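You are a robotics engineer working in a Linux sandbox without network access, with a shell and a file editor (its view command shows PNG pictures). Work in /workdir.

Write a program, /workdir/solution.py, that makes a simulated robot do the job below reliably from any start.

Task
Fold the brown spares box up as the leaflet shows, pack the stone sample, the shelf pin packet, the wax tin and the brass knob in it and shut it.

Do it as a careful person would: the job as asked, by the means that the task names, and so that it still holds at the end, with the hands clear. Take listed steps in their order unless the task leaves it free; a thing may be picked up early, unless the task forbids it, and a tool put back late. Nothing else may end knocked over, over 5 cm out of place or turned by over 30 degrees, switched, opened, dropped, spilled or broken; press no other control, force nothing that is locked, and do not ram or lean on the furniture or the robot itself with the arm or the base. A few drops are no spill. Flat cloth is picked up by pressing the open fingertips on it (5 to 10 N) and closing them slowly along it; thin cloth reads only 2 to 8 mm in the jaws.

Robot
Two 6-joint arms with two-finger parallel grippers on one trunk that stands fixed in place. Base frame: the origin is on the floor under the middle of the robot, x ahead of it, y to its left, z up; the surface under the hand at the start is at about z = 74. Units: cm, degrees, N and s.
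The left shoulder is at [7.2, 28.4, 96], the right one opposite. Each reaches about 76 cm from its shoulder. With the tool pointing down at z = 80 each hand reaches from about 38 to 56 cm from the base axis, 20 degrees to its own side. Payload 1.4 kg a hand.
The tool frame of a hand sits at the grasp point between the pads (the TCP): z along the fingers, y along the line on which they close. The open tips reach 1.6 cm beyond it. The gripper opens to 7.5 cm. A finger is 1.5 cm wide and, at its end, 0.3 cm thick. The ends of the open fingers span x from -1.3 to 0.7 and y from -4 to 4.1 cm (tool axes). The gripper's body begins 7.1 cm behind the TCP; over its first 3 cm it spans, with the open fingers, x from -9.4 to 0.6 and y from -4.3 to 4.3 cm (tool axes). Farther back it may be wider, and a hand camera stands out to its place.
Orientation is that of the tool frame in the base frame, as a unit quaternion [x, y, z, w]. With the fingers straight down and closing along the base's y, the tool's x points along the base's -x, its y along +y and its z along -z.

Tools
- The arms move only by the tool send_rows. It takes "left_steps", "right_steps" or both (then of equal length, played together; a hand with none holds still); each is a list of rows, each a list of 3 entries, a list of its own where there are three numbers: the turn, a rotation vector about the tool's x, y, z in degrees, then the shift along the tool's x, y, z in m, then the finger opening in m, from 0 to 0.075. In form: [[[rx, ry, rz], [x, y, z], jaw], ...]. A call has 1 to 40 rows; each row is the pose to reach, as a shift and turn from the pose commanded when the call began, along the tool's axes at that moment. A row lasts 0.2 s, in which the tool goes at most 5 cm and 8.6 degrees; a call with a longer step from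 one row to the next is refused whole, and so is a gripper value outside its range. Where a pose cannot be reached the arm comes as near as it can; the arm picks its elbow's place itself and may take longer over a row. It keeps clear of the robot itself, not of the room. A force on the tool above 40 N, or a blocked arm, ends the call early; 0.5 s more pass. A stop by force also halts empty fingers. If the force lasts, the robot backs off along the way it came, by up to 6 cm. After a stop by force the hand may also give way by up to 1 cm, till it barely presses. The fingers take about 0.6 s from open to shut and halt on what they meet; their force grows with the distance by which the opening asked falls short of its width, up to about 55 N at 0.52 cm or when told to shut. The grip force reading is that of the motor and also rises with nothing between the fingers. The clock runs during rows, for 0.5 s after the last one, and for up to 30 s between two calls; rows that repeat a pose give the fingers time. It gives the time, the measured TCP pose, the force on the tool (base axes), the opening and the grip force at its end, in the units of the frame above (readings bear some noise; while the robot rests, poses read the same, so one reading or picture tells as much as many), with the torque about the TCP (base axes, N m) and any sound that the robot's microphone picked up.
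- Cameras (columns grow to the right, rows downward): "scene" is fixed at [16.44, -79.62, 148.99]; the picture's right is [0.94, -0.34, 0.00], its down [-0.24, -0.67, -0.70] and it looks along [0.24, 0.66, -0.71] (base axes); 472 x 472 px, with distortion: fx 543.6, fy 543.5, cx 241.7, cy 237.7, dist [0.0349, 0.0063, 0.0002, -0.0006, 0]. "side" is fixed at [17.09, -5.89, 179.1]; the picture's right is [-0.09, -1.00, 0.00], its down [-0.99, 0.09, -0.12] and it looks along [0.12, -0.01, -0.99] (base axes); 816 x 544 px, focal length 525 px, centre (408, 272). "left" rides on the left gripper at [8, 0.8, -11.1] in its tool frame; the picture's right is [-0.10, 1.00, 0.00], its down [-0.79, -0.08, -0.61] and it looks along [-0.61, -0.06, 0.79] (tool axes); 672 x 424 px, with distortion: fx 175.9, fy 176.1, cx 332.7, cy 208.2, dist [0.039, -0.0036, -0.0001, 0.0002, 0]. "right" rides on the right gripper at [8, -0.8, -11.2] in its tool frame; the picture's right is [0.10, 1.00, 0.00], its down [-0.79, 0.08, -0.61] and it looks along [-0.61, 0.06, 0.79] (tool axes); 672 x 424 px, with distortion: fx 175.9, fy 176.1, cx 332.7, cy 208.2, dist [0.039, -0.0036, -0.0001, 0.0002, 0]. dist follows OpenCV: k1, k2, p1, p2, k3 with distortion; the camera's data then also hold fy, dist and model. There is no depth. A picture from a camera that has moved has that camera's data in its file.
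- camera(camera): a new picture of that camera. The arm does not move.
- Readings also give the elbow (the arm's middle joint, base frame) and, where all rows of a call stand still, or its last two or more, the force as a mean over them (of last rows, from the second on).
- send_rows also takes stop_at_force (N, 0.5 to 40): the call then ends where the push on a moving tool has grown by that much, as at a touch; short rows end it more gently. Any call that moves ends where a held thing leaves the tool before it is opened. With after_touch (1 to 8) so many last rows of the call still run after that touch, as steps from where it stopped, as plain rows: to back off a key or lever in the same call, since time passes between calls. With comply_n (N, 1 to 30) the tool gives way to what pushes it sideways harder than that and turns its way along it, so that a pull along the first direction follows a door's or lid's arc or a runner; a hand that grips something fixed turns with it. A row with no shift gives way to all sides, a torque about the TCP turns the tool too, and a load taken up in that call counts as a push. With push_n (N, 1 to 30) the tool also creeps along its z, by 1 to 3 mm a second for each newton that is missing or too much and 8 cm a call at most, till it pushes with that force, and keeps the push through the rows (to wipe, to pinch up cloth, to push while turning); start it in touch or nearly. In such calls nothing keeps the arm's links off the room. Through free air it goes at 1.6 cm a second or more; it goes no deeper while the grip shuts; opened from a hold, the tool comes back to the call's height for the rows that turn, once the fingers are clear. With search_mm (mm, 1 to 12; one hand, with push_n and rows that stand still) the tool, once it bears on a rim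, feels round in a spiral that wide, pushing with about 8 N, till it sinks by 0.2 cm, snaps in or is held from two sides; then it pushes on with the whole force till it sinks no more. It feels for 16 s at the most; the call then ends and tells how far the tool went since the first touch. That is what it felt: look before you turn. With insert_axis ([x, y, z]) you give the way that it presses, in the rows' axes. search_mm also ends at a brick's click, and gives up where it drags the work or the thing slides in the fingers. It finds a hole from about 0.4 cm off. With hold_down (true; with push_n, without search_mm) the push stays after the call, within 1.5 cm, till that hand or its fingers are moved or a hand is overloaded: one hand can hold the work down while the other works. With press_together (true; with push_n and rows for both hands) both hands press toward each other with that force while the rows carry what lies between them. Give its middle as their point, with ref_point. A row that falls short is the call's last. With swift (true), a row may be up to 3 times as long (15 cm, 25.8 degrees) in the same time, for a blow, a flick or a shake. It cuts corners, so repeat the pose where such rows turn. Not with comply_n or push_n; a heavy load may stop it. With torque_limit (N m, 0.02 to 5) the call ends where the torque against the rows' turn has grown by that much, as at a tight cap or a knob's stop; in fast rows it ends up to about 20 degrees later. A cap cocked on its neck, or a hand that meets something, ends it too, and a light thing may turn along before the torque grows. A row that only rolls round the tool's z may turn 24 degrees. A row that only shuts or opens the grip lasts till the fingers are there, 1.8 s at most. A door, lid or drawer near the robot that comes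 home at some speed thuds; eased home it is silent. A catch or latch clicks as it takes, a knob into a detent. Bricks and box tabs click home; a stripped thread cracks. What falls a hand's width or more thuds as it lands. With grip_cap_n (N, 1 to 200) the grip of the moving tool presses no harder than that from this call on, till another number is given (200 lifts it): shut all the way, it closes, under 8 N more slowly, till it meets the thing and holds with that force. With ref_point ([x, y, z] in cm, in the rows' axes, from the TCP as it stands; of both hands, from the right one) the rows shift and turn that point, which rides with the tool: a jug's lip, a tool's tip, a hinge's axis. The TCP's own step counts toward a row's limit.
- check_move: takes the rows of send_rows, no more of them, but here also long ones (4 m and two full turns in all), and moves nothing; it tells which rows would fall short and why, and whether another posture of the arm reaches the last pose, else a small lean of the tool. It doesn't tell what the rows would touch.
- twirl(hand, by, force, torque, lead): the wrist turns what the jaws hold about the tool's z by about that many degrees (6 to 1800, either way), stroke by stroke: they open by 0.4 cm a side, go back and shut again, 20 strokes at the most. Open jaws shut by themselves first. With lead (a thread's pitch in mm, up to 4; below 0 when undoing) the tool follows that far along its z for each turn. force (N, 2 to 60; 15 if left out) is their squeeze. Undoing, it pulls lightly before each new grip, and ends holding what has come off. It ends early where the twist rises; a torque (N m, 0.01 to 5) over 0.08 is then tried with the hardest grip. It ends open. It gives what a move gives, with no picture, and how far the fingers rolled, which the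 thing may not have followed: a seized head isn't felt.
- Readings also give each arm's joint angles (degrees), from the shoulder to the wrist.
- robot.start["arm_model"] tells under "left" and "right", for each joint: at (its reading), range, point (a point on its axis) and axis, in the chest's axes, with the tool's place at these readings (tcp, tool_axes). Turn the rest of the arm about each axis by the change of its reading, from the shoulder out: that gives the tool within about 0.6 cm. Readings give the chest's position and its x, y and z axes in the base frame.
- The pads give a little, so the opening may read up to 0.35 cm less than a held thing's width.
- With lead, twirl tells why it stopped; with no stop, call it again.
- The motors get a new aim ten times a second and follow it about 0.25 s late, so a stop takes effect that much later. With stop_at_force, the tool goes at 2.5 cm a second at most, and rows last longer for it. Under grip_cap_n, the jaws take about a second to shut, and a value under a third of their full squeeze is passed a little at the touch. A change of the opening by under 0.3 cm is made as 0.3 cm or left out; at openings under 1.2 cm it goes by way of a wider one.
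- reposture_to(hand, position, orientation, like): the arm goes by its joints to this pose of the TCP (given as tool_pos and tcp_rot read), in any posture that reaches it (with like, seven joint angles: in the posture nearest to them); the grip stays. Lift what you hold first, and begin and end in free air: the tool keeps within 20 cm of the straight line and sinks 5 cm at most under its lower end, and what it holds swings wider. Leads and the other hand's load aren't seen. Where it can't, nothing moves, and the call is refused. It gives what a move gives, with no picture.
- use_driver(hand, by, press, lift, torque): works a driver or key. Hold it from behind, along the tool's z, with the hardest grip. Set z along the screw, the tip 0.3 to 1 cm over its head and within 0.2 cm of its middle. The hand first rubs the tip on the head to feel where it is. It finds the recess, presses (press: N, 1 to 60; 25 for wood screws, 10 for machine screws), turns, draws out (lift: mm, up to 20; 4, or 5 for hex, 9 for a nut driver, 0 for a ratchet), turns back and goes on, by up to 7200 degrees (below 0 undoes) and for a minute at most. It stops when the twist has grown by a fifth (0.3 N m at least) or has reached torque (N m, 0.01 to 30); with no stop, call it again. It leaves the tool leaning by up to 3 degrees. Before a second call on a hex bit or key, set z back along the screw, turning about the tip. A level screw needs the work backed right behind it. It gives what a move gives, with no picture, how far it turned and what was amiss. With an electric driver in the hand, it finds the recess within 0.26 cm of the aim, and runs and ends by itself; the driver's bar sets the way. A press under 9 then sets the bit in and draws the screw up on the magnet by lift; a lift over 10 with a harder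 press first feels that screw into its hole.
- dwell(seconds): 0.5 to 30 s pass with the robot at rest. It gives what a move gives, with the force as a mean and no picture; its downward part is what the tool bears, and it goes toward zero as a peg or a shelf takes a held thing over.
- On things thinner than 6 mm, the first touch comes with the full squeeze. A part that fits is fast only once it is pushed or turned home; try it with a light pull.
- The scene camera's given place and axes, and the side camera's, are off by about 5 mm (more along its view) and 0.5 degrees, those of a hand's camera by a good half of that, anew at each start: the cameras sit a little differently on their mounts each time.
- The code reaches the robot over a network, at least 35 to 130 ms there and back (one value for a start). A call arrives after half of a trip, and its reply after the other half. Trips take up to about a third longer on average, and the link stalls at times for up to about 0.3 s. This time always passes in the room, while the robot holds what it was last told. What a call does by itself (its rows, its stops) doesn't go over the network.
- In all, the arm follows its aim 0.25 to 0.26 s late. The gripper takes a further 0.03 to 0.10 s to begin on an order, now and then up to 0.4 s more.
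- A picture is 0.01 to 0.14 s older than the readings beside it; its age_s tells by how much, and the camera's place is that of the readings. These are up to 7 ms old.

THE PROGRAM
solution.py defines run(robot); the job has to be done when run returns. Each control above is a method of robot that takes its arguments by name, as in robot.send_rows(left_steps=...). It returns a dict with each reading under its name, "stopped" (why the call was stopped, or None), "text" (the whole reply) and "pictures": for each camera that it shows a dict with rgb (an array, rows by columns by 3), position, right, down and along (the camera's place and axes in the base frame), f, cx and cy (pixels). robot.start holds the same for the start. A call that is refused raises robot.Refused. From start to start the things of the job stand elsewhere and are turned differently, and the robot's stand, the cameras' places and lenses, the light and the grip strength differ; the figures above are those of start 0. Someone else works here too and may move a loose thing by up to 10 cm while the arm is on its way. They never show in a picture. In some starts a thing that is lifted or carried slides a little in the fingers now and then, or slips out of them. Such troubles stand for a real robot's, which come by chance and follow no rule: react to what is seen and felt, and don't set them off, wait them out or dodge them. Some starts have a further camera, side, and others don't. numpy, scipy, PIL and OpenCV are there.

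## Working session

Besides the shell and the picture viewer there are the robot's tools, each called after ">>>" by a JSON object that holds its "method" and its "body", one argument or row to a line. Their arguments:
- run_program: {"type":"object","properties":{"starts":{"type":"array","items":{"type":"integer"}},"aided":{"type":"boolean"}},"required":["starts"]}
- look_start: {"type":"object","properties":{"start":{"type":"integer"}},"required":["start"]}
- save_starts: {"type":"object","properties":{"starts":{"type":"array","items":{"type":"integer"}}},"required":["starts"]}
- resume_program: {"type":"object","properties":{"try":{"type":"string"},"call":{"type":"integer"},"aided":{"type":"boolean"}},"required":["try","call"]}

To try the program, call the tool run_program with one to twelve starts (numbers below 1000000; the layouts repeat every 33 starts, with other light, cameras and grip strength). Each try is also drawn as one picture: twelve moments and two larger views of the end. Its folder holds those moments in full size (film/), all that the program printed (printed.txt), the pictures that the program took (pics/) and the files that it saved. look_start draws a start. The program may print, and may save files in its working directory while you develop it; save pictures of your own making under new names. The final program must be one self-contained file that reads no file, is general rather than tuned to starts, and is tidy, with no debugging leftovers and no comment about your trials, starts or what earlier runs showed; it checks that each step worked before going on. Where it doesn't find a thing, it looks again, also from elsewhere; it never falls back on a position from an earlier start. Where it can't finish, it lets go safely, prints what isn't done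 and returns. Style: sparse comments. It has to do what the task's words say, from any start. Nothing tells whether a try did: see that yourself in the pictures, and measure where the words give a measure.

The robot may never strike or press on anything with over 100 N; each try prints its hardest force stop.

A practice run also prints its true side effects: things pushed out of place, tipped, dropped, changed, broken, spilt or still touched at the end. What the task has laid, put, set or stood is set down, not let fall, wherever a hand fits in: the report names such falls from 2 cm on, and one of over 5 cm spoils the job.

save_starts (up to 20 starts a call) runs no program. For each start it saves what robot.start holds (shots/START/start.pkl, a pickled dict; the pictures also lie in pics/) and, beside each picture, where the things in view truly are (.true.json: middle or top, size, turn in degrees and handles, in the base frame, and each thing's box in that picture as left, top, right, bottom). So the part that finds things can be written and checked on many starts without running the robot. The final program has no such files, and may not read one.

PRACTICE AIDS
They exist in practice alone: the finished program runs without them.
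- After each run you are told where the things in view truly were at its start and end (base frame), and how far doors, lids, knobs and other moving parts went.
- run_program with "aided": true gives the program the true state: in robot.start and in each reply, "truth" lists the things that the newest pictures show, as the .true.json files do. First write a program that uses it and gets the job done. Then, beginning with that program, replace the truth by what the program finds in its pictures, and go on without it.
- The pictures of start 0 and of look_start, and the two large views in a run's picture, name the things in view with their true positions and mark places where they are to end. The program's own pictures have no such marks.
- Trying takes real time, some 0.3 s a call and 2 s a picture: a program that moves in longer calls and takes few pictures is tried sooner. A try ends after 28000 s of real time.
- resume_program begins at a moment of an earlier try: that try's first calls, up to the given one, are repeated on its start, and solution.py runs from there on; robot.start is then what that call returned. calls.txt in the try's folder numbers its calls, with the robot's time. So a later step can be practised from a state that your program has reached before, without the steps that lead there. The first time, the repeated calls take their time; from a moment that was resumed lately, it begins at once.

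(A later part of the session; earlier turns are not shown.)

>>> {"method": "run_program", "body": {
  "starts": [0,24,13,2,19,8,4,5],
  "aided": true
}}

```text
start 0: the program ran to its end; ended at 143 s after 93 calls; force stops 0; side effects: none; picture: runs/059_start0/film.png
truly, at the start (base frame, cm): brown spares box middle [30.5, -16.8, 74.1], turned 107.0 degrees; stone sample middle [25.6, 16.1, 74.9], turned -72.0 degrees; brown spares box inside top [30.4, -16.9, 74.2], turned 107.0 degrees; shelf pin packet middle [36.7, 17.0, 74.9], turned -148.0 degrees; wax tin middle [26.1, -44.2, 74.9], turned -1.0 degrees; brass knob middle [48.4, -36.7, 75.0], turned -47.0 degrees; brown spares box right side middle [26.8, -4.7, 74.1], turned to 0.0 degrees (shut 90.0, open 0.0); brown spares box left back ear middle [25.1, -31.7, 74.1], turned to 0.0 degrees (shut 90.0, open 0.0); brown spares box left side middle [34.2, -29.0, 74.1], turned to -0.0 degrees (shut 90.0, open 0.0); brown spares box right front ear middle [36.0, -1.9, 74.1], turned to -0.0 degrees (shut 90.0, open 0.0); brown spares box right back ear middle [17.7, -7.5, 74.1], turned to 0.0 degrees (shut 90.0, open 0.0); brown spares box back wall middle [21.4, -19.6, 74.1], turned to -0.0 degrees (shut 90.0, open 0.0); brown spares box left lid wing middle [15.7, -33.7, 74.1], turned to 0.0 degrees (shut 90.0, open 0.0); brown spares box left front ear middle [43.5, -26.1, 74.1], turned to -0.0 degrees (shut 90.0, open 0.0); brown spares box lid middle [12.6, -22.3, 74.1], turned to -0.0 degrees (shut 90.0, open 0.0); brown spares box front wall middle [39.7, -14.0, 74.1], turned to -0.0 degrees (shut 90.0, open 0.0)
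truly, at the end (base frame, cm): brown spares box middle [32.4, 4.1, 74.1], turned -143.0 degrees; stone sample middle [45.7, 33.9, 74.9], turned -90.0 degrees; brown spares box inside top [32.5, 4.0, 74.2], turned -143.0 degrees; shelf pin packet middle [35.9, 31.9, 74.9], turned -89.0 degrees; wax tin middle [26.1, -44.2, 74.9], turned -1.0 degrees; brass knob middle [48.4, -36.7, 75.0], turned -47.0 degrees; brown spares box left front ear middle [36.7, 19.4, 74.1], turned to 0.0 degrees (shut 90.0, open 0.0); brown spares box right lid wing middle [34.7, -18.2, 74.1], turned to 0.1 degrees (shut 90.0, open 0.0); brown spares box inner wall middle [23.2, 16.2, 74.1], turned to 0.0 degrees (shut 90.0, open 0.0); brown spares box wall top middle [24.9, 14.0, 74.1], turned to 0.1 degrees (shut 90.0, open 0.0); brown spares box front wall middle [26.6, 11.7, 74.1], turned to -0.0 degrees (shut 90.0, open 0.0); brown spares box left side middle [42.5, 11.8, 74.1], turned to 0.0 degrees (shut 90.0, open 0.0); brown spares box right back ear middle [28.1, -11.2, 74.1], turned to 0.0 degrees (shut 90.0, open 0.0); brown spares box lid flap middle [49.1, -17.9, 74.1], turned to -0.0 degrees (shut 90.0, open 0.0); brown spares box lid middle [43.8, -10.9, 74.1], turned to 0.0 degrees (shut 90.0, open 0.0); brown spares box back wall middle [38.2, -3.5, 74.1], turned to -0.0 degrees (shut 90.0, open 0.0)
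truly, parts that move: brown spares box right side turns from 90 (shut) to 0 (open) degrees: 0 at the start, -0.1 to 0 on the way, 0 at the end; brown spares box left back ear turns from 90 (shut) to 0 (open) degrees: 0 at the start, 0 to 0.2 on the way, 0.2 at the end; brown spares box left side turns from 90 (shut) to 0 (open) degrees: -0 at the start, -0 to -0 on the way, 0 at the end; brown spares box right front ear turns from 90 (shut) to 0 (open) degrees: -0 at the start, -0 to -0 on the way, 0 at the end; brown spares box right back ear turns from 90 (shut) to 0 (open) degrees: 0 at the start, 0 to 0 on the way, 0 at the end; brown spares box back wall turns from 90 (shut) to 0 (open) degrees: -0 at the start, -0 to -0 on the way, -0 at the end; brown spares box left lid wing turns from 90 (shut) to 0 (open) degrees: 0 at the start, 0 to 0.1 on the way, 0 at the end; brown spares box left front ear turns from 90 (shut) to 0 (open) degrees: -0 at the start, -0 to -0 on the way, 0 at the end
FAILED Unreachable('the left hand would meet the robot at [26.2 18.

start 24: the program ran to its end; ended at 786 s after 405 calls; force stops 1, the hardest at 44 N; side effects: none; picture: runs/059_start24/film.png
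truly, at the start (base frame, cm): brown spares box middle [30.8, 6.3, 74.1], turned -73.0 degrees; stone sample middle [45.1, 35.0, 74.9], turned 160.0 degrees; brown spares box inside top [30.9, 6.3, 74.2], turned -73.0 degrees; shelf pin packet middle [25.0, 40.8, 74.9], turned -128.0 degrees; wax tin middle [31.4, -22.9, 74.9], turned 50.0 degrees; brass knob middle [30.6, -11.6, 75.0], turned 65.0 degrees; brown spares box right front ear middle [25.2, -8.7, 74.1], turned to -0.0 degrees (shut 90.0, open 0.0); brown spares box right side middle [34.5, -5.9, 74.1], turned to 0.0 degrees (shut 90.0, open 0.0); brown spares box front wall middle [21.6, 3.5, 74.1], turned to -0.0 degrees (shut 90.0, open 0.0); brown spares box left back ear middle [36.2, 21.1, 74.1], turned to 0.0 degrees (shut 90.0, open 0.0); brown spares box wall top middle [18.9, 2.7, 74.1], turned to -0.0 degrees (shut 90.0, open 0.0); brown spares box inner wall middle [16.2, 1.9, 74.1], turned to -0.0 degrees (shut 90.0, open 0.0); brown spares box left side middle [27.1, 18.4, 74.1], turned to 0.0 degrees (shut 90.0, open 0.0); brown spares box left lid wing middle [45.7, 23.0, 74.1], turned to 0.0 degrees (shut 90.0, open 0.0); brown spares box right back ear middle [43.5, -3.1, 74.1], turned to 0.0 degrees (shut 90.0, open 0.0); brown spares box back wall middle [40.0, 9.0, 74.1], turned to -0.0 degrees (shut 90.0, open 0.0)
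truly, at the end (base frame, cm): brown spares box middle [34.5, 2.3, 74.1], turned -63.0 degrees; stone sample middle [45.1, 35.0, 74.9], turned 160.0 degrees; brown spares box inside top [34.7, 2.3, 74.2], turned -63.0 degrees; shelf pin packet middle [25.0, 40.8, 74.9], turned -128.0 degrees; wax tin middle [39.2, -30.1, 74.9], turned 42.0 degrees; brass knob middle [28.7, -26.1, 75.0], turned 29.0 degrees; brown spares box left lid wing middle [41.2, 16.4, 84.5], turned to 94.3 degrees (shut 90.0, open 0.0); brown spares box left back ear middle [37.4, 11.9, 76.7], turned to 86.5 degrees (shut 90.0, open 0.0); brown spares box left side middle [30.0, 11.3, 76.7], turned to 89.6 degrees (shut 90.0, open 0.0); brown spares box lid flap middle [50.2, 10.2, 91.3], turned to 6.0 degrees (shut 90.0, open 0.0); brown spares box lid middle [47.0, 8.5, 83.3], turned to 26.1 degrees (shut 90.0, open 0.0); brown spares box right front ear middle [31.8, -7.2, 76.7], turned to 89.6 degrees (shut 90.0, open 0.0); brown spares box right side middle [39.1, -6.8, 76.7], turned to 89.6 degrees (shut 90.0, open 0.0); brown spares box left front ear middle [25.3, 5.6, 76.7], turned to 89.6 degrees (shut 90.0, open 0.0); brown spares box back wall middle [42.6, 6.3, 75.7], turned to 38.3 degrees (shut 90.0, open 0.0); brown spares box wall top middle [28.5, -0.8, 79.3], turned to 95.1 degrees (shut 90.0, open 0.0)
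truly, parts that move: brown spares box right front ear turns from 90 (shut) to 0 (open) degrees: -0 at the start, -40.2 to 145.7 on the way, 89.6 at the end; brown spares box right side turns from 90 (shut) to 0 (open) degrees: 0 at the start, -0.1 to 152.8 on the way, 89.6 at the end; brown spares box front wall turns from 90 (shut) to 0 (open) degrees: -0 at the start, -0 to 90.5 on the way, 89.5 at the end; brown spares box left back ear turns from 90 (shut) to 0 (open) degrees: 0 at the start, -27.7 to 146.5 on the way, 86.5 at the end; brown spares box wall top turns from 90 (shut) to 0 (open) degrees: -0 at the start, -0 to 132.4 on the way, 95.1 at the end; brown spares box inner wall turns from 90 (shut) to 0 (open) degrees: -0 at the start, -0 to 105.1 on the way, 84.1 at the end; brown spares box left side turns from 90 (shut) to 0 (open) degrees: 0 at the start, 0 to 149.3 on the way, 89.6 at the end; brown spares box left lid wing turns from 90 (shut) to 0 (open) degrees: 0 at the start, -0.9 to 162.4 on the way, 94.3 at the end
FAILED Trouble('a move was stopped: stopped in row 9 (left hand): t

start 13: the program ran to its end; ended at 1146 s after 633 calls; force stops 0; side effects: none; picture: runs/059_start13/film.png
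truly, at the start (base frame, cm): brown spares box middle [48.9, 12.2, 74.1], turned 123.0 degrees; stone sample middle [36.1, 39.1, 74.9], turned -157.0 degrees; brown spares box inside top [48.8, 12.2, 74.2], turned 123.0 degrees; shelf pin packet middle [32.1, 29.9, 74.9], turned -135.0 degrees; wax tin middle [28.6, -16.8, 74.9], turned 35.0 degrees; brass knob middle [40.2, -18.2, 75.0], turned -168.0 degrees; brown spares box lid flap middle [25.8, -2.8, 74.1], turned to 0.0 degrees (shut 90.0, open 0.0); brown spares box right back ear middle [34.0, 17.7, 74.1], turned to 0.0 degrees (shut 90.0, open 0.0); brown spares box lid middle [33.2, 2.0, 74.1], turned to 0.0 degrees (shut 90.0, open 0.0); brown spares box right side middle [42.0, 22.9, 74.1], turned to 0.0 degrees (shut 90.0, open 0.0); brown spares box left lid wing middle [39.3, -8.0, 74.1], turned to 0.0 degrees (shut 90.0, open 0.0); brown spares box right lid wing middle [26.5, 11.7, 74.1], turned to 0.0 degrees (shut 90.0, open 0.0); brown spares box back wall middle [40.9, 7.0, 74.1], turned to -0.0 degrees (shut 90.0, open 0.0); brown spares box right front ear middle [50.1, 28.1, 74.1], turned to -0.0 degrees (shut 90.0, open 0.0); brown spares box left back ear middle [47.8, -3.6, 74.1], turned to 0.0 degrees (shut 90.0, open 0.0); brown spares box front wall middle [56.9, 17.4, 74.1], turned to -0.0 degrees (shut 90.0, open 0.0)
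truly, at the end (base frame, cm): brown spares box middle [40.4, -7.0, 74.1], turned -75.0 degrees; brown spares box inside top [40.5, -7.0, 74.2], turned -75.0 degrees; shelf pin packet middle [38.1, -15.0, 75.1], turned -74.0 degrees; wax tin middle [44.4, -13.2, 75.1], turned 98.0 degrees; brass knob middle [38.4, -9.7, 75.2], turned -176.0 degrees; brown spares box right front ear middle [35.8, -15.7, 76.7], turned to 89.6 degrees (shut 90.0, open 0.0); brown spares box right lid wing middle [43.0, -16.4, 78.2], turned to 89.6 degrees (shut 90.0, open 0.0); brown spares box right side middle [43.1, -16.8, 76.7], turned to 89.8 degrees (shut 90.0, open 0.0); brown spares box wall top middle [33.9, -8.8, 79.3], turned to 96.5 degrees (shut 90.0, open 0.0); brown spares box lid flap middle [34.6, -8.6, 78.8], turned to 92.5 degrees (shut 90.0, open 0.0); brown spares box front wall middle [33.7, -8.9, 76.7], turned to 89.5 degrees (shut 90.0, open 0.0); brown spares box inner wall middle [34.2, -8.7, 76.7], turned to 82.7 degrees (shut 90.0, open 0.0); brown spares box lid middle [41.0, -6.9, 80.1], turned to 85.3 degrees (shut 90.0, open 0.0); brown spares box right back ear middle [48.8, -12.3, 76.7], turned to 89.5 degrees (shut 90.0, open 0.0); brown spares box left lid wing middle [38.0, 2.2, 78.2], turned to 95.9 degrees (shut 90.0, open 0.0); brown spares box left side middle [37.8, 2.7, 76.7], turned to 89.8 degrees (shut 90.0, open 0.0)
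truly, parts that move: brown spares box lid flap turns from 90 (shut) to 0 (open) degrees: 0 at the start, -3.4 to 114.1 on the way, 92.5 at the end; brown spares box right back ear turns from 90 (shut) to 0 (open) degrees: 0 at the start, -35.9 to 146.4 on the way, 89.5 at the end; brown spares box lid turns from 90 (shut) to 0 (open) degrees: 0 at the start, -2.1 to 85.5 on the way, 85.3 at the end; brown spares box right side turns from 90 (shut) to 0 (open) degrees: 0 at the start, -0.1 to 151.9 on the way, 89.8 at the end; brown spares box left lid wing turns from 90 (shut) to 0 (open) degrees: 0 at the start, -1.4 to 165.6 on the way, 95.9 at the end; brown spares box right lid wing turns from 90 (shut) to 0 (open) degrees: 0 at the start, 0 to 164.9 on the way, 89.6 at the end; brown spares box back wall turns from 90 (shut) to 0 (open) degrees: -0 at the start, -2.1 to 90.5 on the way, 87.2 at the end; brown spares box right front ear turns from 90 (shut) to 0 (open) degrees: -0 at the start, -36 to 145.8 on the way, 89.6 at the end
FAILED Trouble('the lid does not stay folded')

start 2: the program ran to its end; ended at 846 s after 439 calls; force stops 1, the hardest at 42 N; side effects: none; picture: runs/059_start2/film.png
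truly, at the start (base frame, cm): brown spares box middle [33.7, -2.0, 74.1], turned -67.0 degrees; stone sample middle [24.9, 32.1, 74.9], turned -149.0 degrees; brown spares box inside top [33.8, -1.9, 74.2], turned -67.0 degrees; shelf pin packet middle [33.9, 22.7, 74.9], turned -46.0 degrees; wax tin middle [45.9, -25.1, 74.9], turned -108.0 degrees; brass knob middle [25.8, -20.3, 75.0], turned -27.0 degrees; brown spares box right front ear middle [29.7, -17.4, 74.1], turned to -0.0 degrees (shut 90.0, open 0.0); brown spares box right side middle [38.6, -13.7, 74.1], turned to -0.0 degrees (shut 90.0, open 0.0); brown spares box front wall middle [24.9, -5.7, 74.1], turned to 0.0 degrees (shut 90.0, open 0.0); brown spares box left side middle [28.8, 9.7, 74.1], turned to 0.0 degrees (shut 90.0, open 0.0); brown spares box wall top middle [22.3, -6.8, 74.1], turned to -0.0 degrees (shut 90.0, open 0.0); brown spares box left front ear middle [19.9, 6.0, 74.1], turned to 0.0 degrees (shut 90.0, open 0.0); brown spares box inner wall middle [19.7, -7.9, 74.1], turned to -0.0 degrees (shut 90.0, open 0.0); brown spares box left back ear middle [37.6, 13.4, 74.1], turned to 0.0 degrees (shut 90.0, open 0.0); brown spares box right back ear middle [47.4, -10.0, 74.1], turned to 0.0 degrees (shut 90.0, open 0.0); brown spares box back wall middle [42.6, 1.7, 74.1], turned to -0.0 degrees (shut 90.0, open 0.0)
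truly, at the end (base frame, cm): brown spares box middle [39.3, 0.0, 74.1], turned -90.0 degrees; stone sample middle [41.3, 5.5, 75.1], turned 180.0 degrees; brown spares box inside top [39.4, 0.0, 74.2], turned -90.0 degrees; shelf pin packet middle [36.1, 5.2, 75.1], turned 90.0 degrees; wax tin middle [41.0, -5.1, 75.1], turned -24.0 degrees; brown spares box left lid wing middle [39.6, 9.6, 77.0], turned to 95.9 degrees (shut 90.0, open 0.0); brown spares box left side middle [39.3, 10.1, 76.7], turned to 89.8 degrees (shut 90.0, open 0.0); brown spares box right lid wing middle [39.5, -9.6, 77.0], turned to 94.3 degrees (shut 90.0, open 0.0); brown spares box right side middle [39.2, -10.1, 76.7], turned to 89.8 degrees (shut 90.0, open 0.0); brown spares box left front ear middle [32.5, 7.2, 76.7], turned to 89.6 degrees (shut 90.0, open 0.0); brown spares box wall top middle [32.5, 0.0, 79.3], turned to 96.6 degrees (shut 90.0, open 0.0); brown spares box lid middle [39.8, 0.0, 79.0], turned to 94.9 degrees (shut 90.0, open 0.0); brown spares box left back ear middle [46.0, 7.3, 76.7], turned to 89.5 degrees (shut 90.0, open 0.0); brown spares box right back ear middle [46.0, -7.3, 76.7], turned to 89.5 degrees (shut 90.0, open 0.0); brown spares box inner wall middle [32.8, 0.0, 76.7], turned to 82.6 degrees (shut 90.0, open 0.0); brown spares box front wall middle [32.3, 0.0, 76.7], turned to 89.5 degrees (shut 90.0, open 0.0)
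truly, parts that move: brown spares box right front ear turns from 90 (shut) to 0 (open) degrees: -0 at the start, -27.7 to 145.6 on the way, 89.6 at the end; brown spares box right side turns from 90 (shut) to 0 (open) degrees: -0 at the start, -0.1 to 149.1 on the way, 89.8 at the end; brown spares box front wall turns from 90 (shut) to 0 (open) degrees: 0 at the start, 0 to 90.5 on the way, 89.5 at the end; brown spares box left side turns from 90 (shut) to 0 (open) degrees: 0 at the start, 0 to 153.8 on the way, 89.8 at the end; brown spares box wall top turns from 90 (shut) to 0 (open) degrees: -0 at the start, -0 to 136.2 on the way, 96.6 at the end; brown spares box left front ear turns from 90 (shut) to 0 (open) degrees: 0 at the start, -44.2 to 145.7 on the way, 89.6 at the end; brown spares box inner wall turns from 90 (shut) to 0 (open) degrees: -0 at the start, -0 to 105 on the way, 82.6 at the end; brown spares box left back ear turns from 90 (shut) to 0 (open) degrees: 0 at the start, -44.1 to 146.6 on the way, 89.5 at the end

start 19: the program ran to its end; ended at 640 s after 323 calls; force stops 0; side effects: none; picture: runs/059_start19/film.png
truly, at the start (base frame, cm): brown spares box middle [37.6, -1.3, 74.1], turned -105.0 degrees; stone sample middle [29.5, 30.1, 74.9], turned -86.0 degrees; brown spares box inside top [37.7, -1.4, 74.2], turned -105.0 degrees; shelf pin packet middle [42.8, 22.3, 74.9], turned -89.0 degrees; wax tin middle [43.4, -35.6, 74.9], turned -105.0 degrees; brass knob middle [28.2, -22.6, 75.0], turned -46.0 degrees; brown spares box right side middle [34.2, -13.6, 74.1], turned to 0.0 degrees (shut 90.0, open 0.0); brown spares box right back ear middle [43.4, -16.1, 74.1], turned to 0.0 degrees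 (shut 90.0, open 0.0); brown spares box right front ear middle [24.9, -11.0, 74.1], turned to -0.0 degrees (shut 90.0, open 0.0); brown spares box left front ear middle [31.7, 13.5, 74.1], turned to -0.0 degrees (shut 90.0, open 0.0); brown spares box left side middle [41.0, 10.9, 74.1], turned to 0.0 degrees (shut 90.0, open 0.0); brown spares box right lid wing middle [52.9, -17.7, 74.1], turned to 0.0 degrees (shut 90.0, open 0.0); brown spares box back wall middle [46.8, -3.9, 74.1], turned to -0.0 degrees (shut 90.0, open 0.0); brown spares box wall top middle [25.6, 2.0, 74.1], turned to -0.0 degrees (shut 90.0, open 0.0); brown spares box front wall middle [28.4, 1.2, 74.1], turned to -0.0 degrees (shut 90.0, open 0.0); brown spares box inner wall middle [22.9, 2.7, 74.1], turned to -0.0 degrees (shut 90.0, open 0.0)
truly, at the end (base frame, cm): brown spares box middle [32.1, 4.6, 74.1], turned -46.0 degrees; stone sample middle [29.5, 30.1, 74.9], turned -86.0 degrees; brown spares box inside top [32.2, 4.7, 74.2], turned -46.0 degrees; shelf pin packet middle [40.2, 28.0, 74.9], turned -90.0 degrees; wax tin middle [43.4, -35.6, 74.9], turned -105.0 degrees; brass knob middle [32.3, -25.7, 75.0], turned -71.0 degrees; brown spares box left lid wing middle [34.3, 20.1, 84.5], turned to 89.9 degrees (shut 90.0, open 0.0); brown spares box lid flap middle [45.0, 16.8, 91.2], turned to 1.4 degrees (shut 90.0, open 0.0); brown spares box lid middle [42.2, 14.2, 83.3], turned to 23.8 degrees (shut 90.0, open 0.0); brown spares box left back ear middle [32.0, 14.6, 76.7], turned to 86.8 degrees (shut 90.0, open 0.0); brown spares box left side middle [25.1, 11.9, 76.7], turned to 89.7 degrees (shut 90.0, open 0.0); brown spares box back wall middle [38.6, 10.8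, 75.8], turned to 39.7 degrees (shut 90.0, open 0.0); brown spares box right lid wing middle [47.6, 6.1, 84.5], turned to 95.0 degrees (shut 90.0, open 0.0); brown spares box right front ear middle [32.2, -5.3, 76.7], turned to 89.6 degrees (shut 90.0, open 0.0); brown spares box left front ear middle [22.3, 5.1, 76.7], turned to 89.6 degrees (shut 90.0, open 0.0); brown spares box right back ear middle [42.2, 4.0, 76.7], turned to 86.7 degrees (shut 90.0, open 0.0)
truly, parts that move: brown spares box right side turns from 90 (shut) to 0 (open) degrees: 0 at the start, 0 to 149.8 on the way, 89.7 at the end; brown spares box right back ear turns from 90 (shut) to 0 (open) degrees: 0 at the start, -27.7 to 145.9 on the way, 86.7 at the end; brown spares box right front ear turns from 90 (shut) to 0 (open) degrees: -0 at the start, -27.7 to 145.7 on the way, 89.6 at the end; brown spares box left front ear turns from 90 (shut) to 0 (open) degrees: -0 at the start, -37.1 to 145.5 on the way, 89.6 at the end; brown spares box left side turns from 90 (shut) to 0 (open) degrees: 0 at the start, -0.1 to 152.1 on the way, 89.7 at the end; brown spares box right lid wing turns from 90 (shut) to 0 (open) degrees: 0 at the start, 0 to 163.5 on the way, 95 at the end; brown spares box back wall turns from 90 (shut) to 0 (open) degrees: -0 at the start, -2.1 to 86.9 on the way, 39.7 at the end; brown spares box wall top turns from 90 (shut) to 0 (open) degrees: -0 at the start, -0 to 137.5 on the way, 96.9 at the end
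FAILED Trouble('a move was stopped: stopped in row 9 (left hand): t

start 8: the program ran to its end; ended at 769 s after 412 calls; force stops 1, the hardest at 40 N; side effects: none; picture: runs/059_start8/film.png
truly, at the start (base frame, cm): brown spares box middle [33.3, 3.6, 74.1], turned -115.0 degrees; stone sample middle [47.3, 35.6, 74.9], turned -44.0 degrees; brown spares box inside top [33.4, 3.6, 74.2], turned -115.0 degrees; shelf pin packet middle [57.5, 18.6, 74.9], turned 176.0 degrees; wax tin middle [49.4, -14.5, 75.1], turned -12.0 degrees; brass knob middle [31.3, -22.6, 75.0], turned -16.0 degrees; brown spares box right side middle [27.9, -7.9, 74.1], turned to 0.0 degrees (shut 90.0, open 0.0); brown spares box right back ear middle [36.6, -11.9, 74.1], turned to 0.0 degrees (shut 90.0, open 0.0); brown spares box right front ear middle [19.2, -3.9, 74.1], turned to 0.0 degrees (shut 90.0, open 0.0); brown spares box right lid wing middle [45.7, -15.1, 74.1], turned to 0.0 degrees (shut 90.0, open 0.0); brown spares box back wall middle [42.0, -0.4, 74.1], turned to -0.0 degrees (shut 90.0, open 0.0); brown spares box left front ear middle [29.8, 19.2, 74.1], turned to -0.0 degrees (shut 90.0, open 0.0); brown spares box left side middle [38.6, 15.2, 74.1], turned to -0.0 degrees (shut 90.0, open 0.0); brown spares box front wall middle [24.6, 7.6, 74.1], turned to -0.0 degrees (shut 90.0, open 0.0); brown spares box wall top middle [22.0, 8.8, 74.1], turned to -0.0 degrees (shut 90.0, open 0.0); brown spares box lid middle [50.3, -4.3, 74.1], turned to 0.0 degrees (shut 90.0, open 0.0)
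truly, at the end (base frame, cm): brown spares box middle [32.7, 3.0, 74.1], turned -48.0 degrees; stone sample middle [47.3, 35.6, 74.9], turned -44.0 degrees; brown spares box inside top [32.7, 3.1, 74.2], turned -48.0 degrees; shelf pin packet middle [38.6, 30.2, 74.9], turned 89.0 degrees; wax tin middle [49.2, -27.9, 74.9], turned -30.0 degrees; brass knob middle [38.3, -29.8, 75.0], turned -36.0 degrees; brown spares box left lid wing middle [35.2, 18.0, 84.6], turned to 96.4 degrees (shut 90.0, open 0.0); brown spares box lid flap middle [45.2, 14.1, 91.7], turned to 7.3 degrees (shut 90.0, open 0.0); brown spares box lid middle [42.8, 12.0, 83.5], turned to 27.3 degrees (shut 90.0, open 0.0); brown spares box left back ear middle [32.9, 13.0, 76.7], turned to 86.8 degrees (shut 90.0, open 0.0); brown spares box left side middle [25.9, 10.6, 76.7], turned to 89.8 degrees (shut 90.0, open 0.0); brown spares box back wall middle [39.4, 8.9, 75.8], turned to 39.5 degrees (shut 90.0, open 0.0); brown spares box right front ear middle [32.4, -6.9, 76.7], turned to 89.6 degrees (shut 90.0, open 0.0); brown spares box right side middle [39.4, -4.6, 76.7], turned to 89.6 degrees (shut 90.0, open 0.0); brown spares box right lid wing middle [47.9, 3.7, 84.6], turned to 95.6 degrees (shut 90.0, open 0.0); brown spares box wall top middle [27.6, -1.5, 79.3], turned to 94.8 degrees (shut 90.0, open 0.0)
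truly, parts that move: brown spares box right side turns from 90 (shut) to 0 (open) degrees: 0 at the start, 0 to 150.9 on the way, 89.6 at the end; brown spares box right back ear turns from 90 (shut) to 0 (open) degrees: 0 at the start, -31.2 to 147.1 on the way, 86.7 at the end; brown spares box right front ear turns from 90 (shut) to 0 (open) degrees: 0 at the start, -31.3 to 145.3 on the way, 89.6 at the end; brown spares box right lid wing turns from 90 (shut) to 0 (open) degrees: 0 at the start, 0 to 164.7 on the way, 95.6 at the end; brown spares box back wall turns from 90 (shut) to 0 (open) degrees: -0 at the start, -2.1 to 87 on the way, 39.5 at the end; brown spares box left front ear turns from 90 (shut) to 0 (open) degrees: -0 at the start, -35.6 to 144.9 on the way, 89.6 at the end; brown spares box left side turns from 90 (shut) to 0 (open) degrees: -0 at the start, -0.1 to 151.8 on the way, 89.8 at the end; brown spares box front wall turns from 90 (shut) to 0 (open) degrees: -0 at the start, -0 to 90.5 on the way, 89.5 at the end
FAILED Trouble('a move was stopped: stopped in row 9 (left hand): t

start 4: the program ran to its end; ended at 274 s after 197 calls; force stops 0; side effects: none; picture: runs/059_start4/film.png
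truly, at the start (base frame, cm): brown spares box middle [33.0, 7.3, 74.1], turned -67.0 degrees; stone sample middle [30.3, 27.3, 75.0], turned 63.0 degrees; brown spares box inside top [33.1, 7.3, 74.2], turned -67.0 degrees; shelf pin packet middle [44.7, 37.8, 74.9], turned 6.0 degrees; wax tin middle [35.5, -35.4, 74.9], turned 36.0 degrees; brass knob middle [48.1, -23.5, 75.0], turned 126.0 degrees; brown spares box left side middle [27.9, 19.0, 74.1], turned to -0.0 degrees (shut 90.0, open 0.0); brown spares box left back ear middle [36.7, 22.7, 74.1], turned to 0.0 degrees (shut 90.0, open 0.0); brown spares box back wall middle [41.8, 11.1, 74.1], turned to 0.0 degrees (shut 90.0, open 0.0); brown spares box front wall middle [24.2, 3.5, 74.1], turned to -0.0 degrees (shut 90.0, open 0.0); brown spares box left front ear middle [19.1, 15.1, 74.1], turned to 0.0 degrees (shut 90.0, open 0.0); brown spares box wall top middle [21.6, 2.4, 74.1], turned to -0.0 degrees (shut 90.0, open 0.0); brown spares box right front ear middle [29.2, -8.2, 74.1], turned to -0.0 degrees (shut 90.0, open 0.0); brown spares box inner wall middle [19.0, 1.2, 74.1], turned to -0.0 degrees (shut 90.0, open 0.0); brown spares box right side middle [38.0, -4.4, 74.1], turned to 0.0 degrees (shut 90.0, open 0.0); brown spares box lid middle [50.2, 14.7, 74.1], turned to -0.0 degrees (shut 90.0, open 0.0)
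truly, at the end (base frame, cm): brown spares box middle [38.5, 1.8, 74.1], turned -87.0 degrees; stone sample middle [32.0, 31.4, 74.9], turned 90.0 degrees; brown spares box inside top [38.6, 1.8, 74.2], turned -87.0 degrees; shelf pin packet middle [44.7, 37.8, 74.9], turned 6.0 degrees; wax tin middle [35.5, -35.4, 74.9], turned 36.0 degrees; brass knob middle [41.9, -26.6, 75.0], turned 117.0 degrees; brown spares box left side middle [37.8, 14.5, 74.1], turned to 0.0 degrees (shut 90.0, open 0.0); brown spares box left front ear middle [28.1, 13.9, 74.1], turned to 0.0 degrees (shut 90.0, open 0.0); brown spares box right front ear middle [29.5, -9.5, 76.7], turned to -12.9 degrees (shut 90.0, open 0.0); brown spares box right side middle [39.1, -8.3, 76.7], turned to 88.2 degrees (shut 90.0, open 0.0); brown spares box left back ear middle [47.3, 15.0, 74.1], turned to 0.0 degrees (shut 90.0, open 0.0); brown spares box right back ear middle [48.5, -8.4, 76.7], turned to -12.8 degrees (shut 90.0, open 0.0); brown spares box front wall middle [28.9, 1.3, 74.1], turned to 0.0 degrees (shut 90.0, open 0.0); brown spares box wall top middle [26.1, 1.1, 74.1], turned to -0.0 degrees (shut 90.0, open 0.0); brown spares box left lid wing middle [56.9, 14.6, 74.1], turned to 0.0 degrees (shut 90.0, open 0.0); brown spares box inner wall middle [23.3, 1.0, 74.1], turned to -0.0 degrees (shut 90.0, open 0.0)
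truly, parts that move: brown spares box left side turns from 90 (shut) to 0 (open) degrees: -0 at the start, -0 to -0 on the way, 0 at the end; brown spares box left back ear turns from 90 (shut) to 0 (open) degrees: 0 at the start, 0 to 0 on the way, 0 at the end; brown spares box back wall turns from 90 (shut) to 0 (open) degrees: 0 at the start, 0 to 0 on the way, 0 at the end; brown spares box front wall turns from 90 (shut) to 0 (open) degrees: -0 at the start, -0 to -0 on the way, 0 at the end; brown spares box left front ear turns from 90 (shut) to 0 (open) degrees: 0 at the start, 0 to 0 on the way, 0 at the end; brown spares box wall top turns from 90 (shut) to 0 (open) degrees: -0 at the start, -0 to -0 on the way, -0 at the end; brown spares box right front ear turns from 90 (shut) to 0 (open) degrees: -0 at the start, -30 to -0 on the way, -12.9 at the end; brown spares box inner wall turns from 90 (shut) to 0 (open) degrees: -0 at the start, -0 to -0 on the way, -0 at the end
FAILED Trouble('the left side does not stay folded')

start 5: the program ran to its end; ended at 744 s after 376 calls; force stops 0; side effects: none; picture: runs/059_start5/film.png
truly, at the start (base frame, cm): brown spares box middle [37.8, 10.6, 74.1], turned -90.0 degrees; stone sample middle [64.6, 30.1, 74.9], turned -8.0 degrees; brown spares box inside top [37.9, 10.6, 74.2], turned -90.0 degrees; shelf pin packet middle [37.6, 34.4, 74.9], turned 95.0 degrees; wax tin middle [63.8, -10.4, 74.9], turned -78.0 degrees; brass knob middle [40.5, -21.9, 75.0], turned 108.0 degrees; brown spares box left front ear middle [28.2, 23.4, 74.1], turned to -0.0 degrees (shut 90.0, open 0.0); brown spares box left side middle [37.9, 23.3, 74.1], turned to 0.0 degrees (shut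 90.0, open 0.0); brown spares box right front ear middle [28.0, -2.0, 74.1], turned to -0.0 degrees (shut 90.0, open 0.0); brown spares box right side middle [37.7, -2.1, 74.1], turned to 0.0 degrees (shut 90.0, open 0.0); brown spares box left back ear middle [47.4, 23.2, 74.1], turned to 0.0 degrees (shut 90.0, open 0.0); brown spares box right back ear middle [47.2, -2.1, 74.1], turned to 0.0 degrees (shut 90.0, open 0.0); brown spares box front wall middle [28.2, 10.7, 74.1], turned to -0.0 degrees (shut 90.0, open 0.0); brown spares box wall top middle [25.4, 10.7, 74.1], turned to -0.0 degrees (shut 90.0, open 0.0); brown spares box inner wall middle [22.6, 10.7, 74.1], turned to -0.0 degrees (shut 90.0, open 0.0); brown spares box back wall middle [47.3, 10.5, 74.1], turned to -0.0 degrees (shut 90.0, open 0.0)
truly, at the end (base frame, cm): brown spares box middle [31.7, 3.7, 74.1], turned -50.0 degrees; stone sample middle [48.8, 33.9, 74.9], turned -91.0 degrees; brown spares box inside top [31.7, 3.8, 74.2], turned -50.0 degrees; shelf pin packet middle [37.6, 34.4, 74.9], turned 95.0 degrees; wax tin middle [47.8, -28.2, 74.9], turned 133.0 degrees; brass knob middle [38.4, -30.2, 75.0], turned 93.0 degrees; brown spares box left lid wing middle [34.9, 19.1, 84.5], turned to 93.3 degrees (shut 90.0, open 0.0); brown spares box lid flap middle [45.5, 15.5, 91.1], turned to 1.4 degrees (shut 90.0, open 0.0); brown spares box lid middle [42.4, 12.8, 83.3], turned to 22.7 degrees (shut 90.0, open 0.0); brown spares box left back ear middle [32.1, 13.8, 76.7], turned to 86.2 degrees (shut 90.0, open 0.0); brown spares box left side middle [25.1, 11.4, 76.7], turned to 89.3 degrees (shut 90.0, open 0.0); brown spares box back wall middle [38.5, 9.5, 75.8], turned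 to 39.5 degrees (shut 90.0, open 0.0); brown spares box right front ear middle [31.2, -6.1, 76.7], turned to 89.6 degrees (shut 90.0, open 0.0); brown spares box right lid wing middle [47.3, 4.5, 84.5], turned to 95.6 degrees (shut 90.0, open 0.0); brown spares box right side middle [38.2, -4.0, 76.7], turned to 89.2 degrees (shut 90.0, open 0.0); brown spares box left front ear middle [21.9, 4.9, 76.7], turned to 89.6 degrees (shut 90.0, open 0.0)
truly, parts that move: brown spares box left front ear turns from 90 (shut) to 0 (open) degrees: -0 at the start, -59.1 to 145.1 on the way, 89.6 at the end; brown spares box left side turns from 90 (shut) to 0 (open) degrees: 0 at the start, 0 to 157.5 on the way, 89.3 at the end; brown spares box right front ear turns from 90 (shut) to 0 (open) degrees: -0 at the start, -31 to 145.7 on the way, 89.6 at the end; brown spares box right side turns from 90 (shut) to 0 (open) degrees: 0 at the start, 0 to 150.9 on the way, 89.2 at the end; brown spares box left back ear turns from 90 (shut) to 0 (open) degrees: 0 at the start, -59 to 138.3 on the way, 86.2 at the end; brown spares box right back ear turns from 90 (shut) to 0 (open) degrees: 0 at the start, -31 to 145.7 on the way, 86.1 at the end; brown spares box front wall turns from 90 (shut) to 0 (open) degrees: -0 at the start, -0 to 90.5 on the way, 89.5 at the end; brown spares box wall top turns from 90 (shut) to 0 (open) degrees: -0 at the start, -0 to 135.3 on the way, 90.1 at the end
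FAILED Trouble('a move was stopped: stopped in row 9 (left hand): t
```

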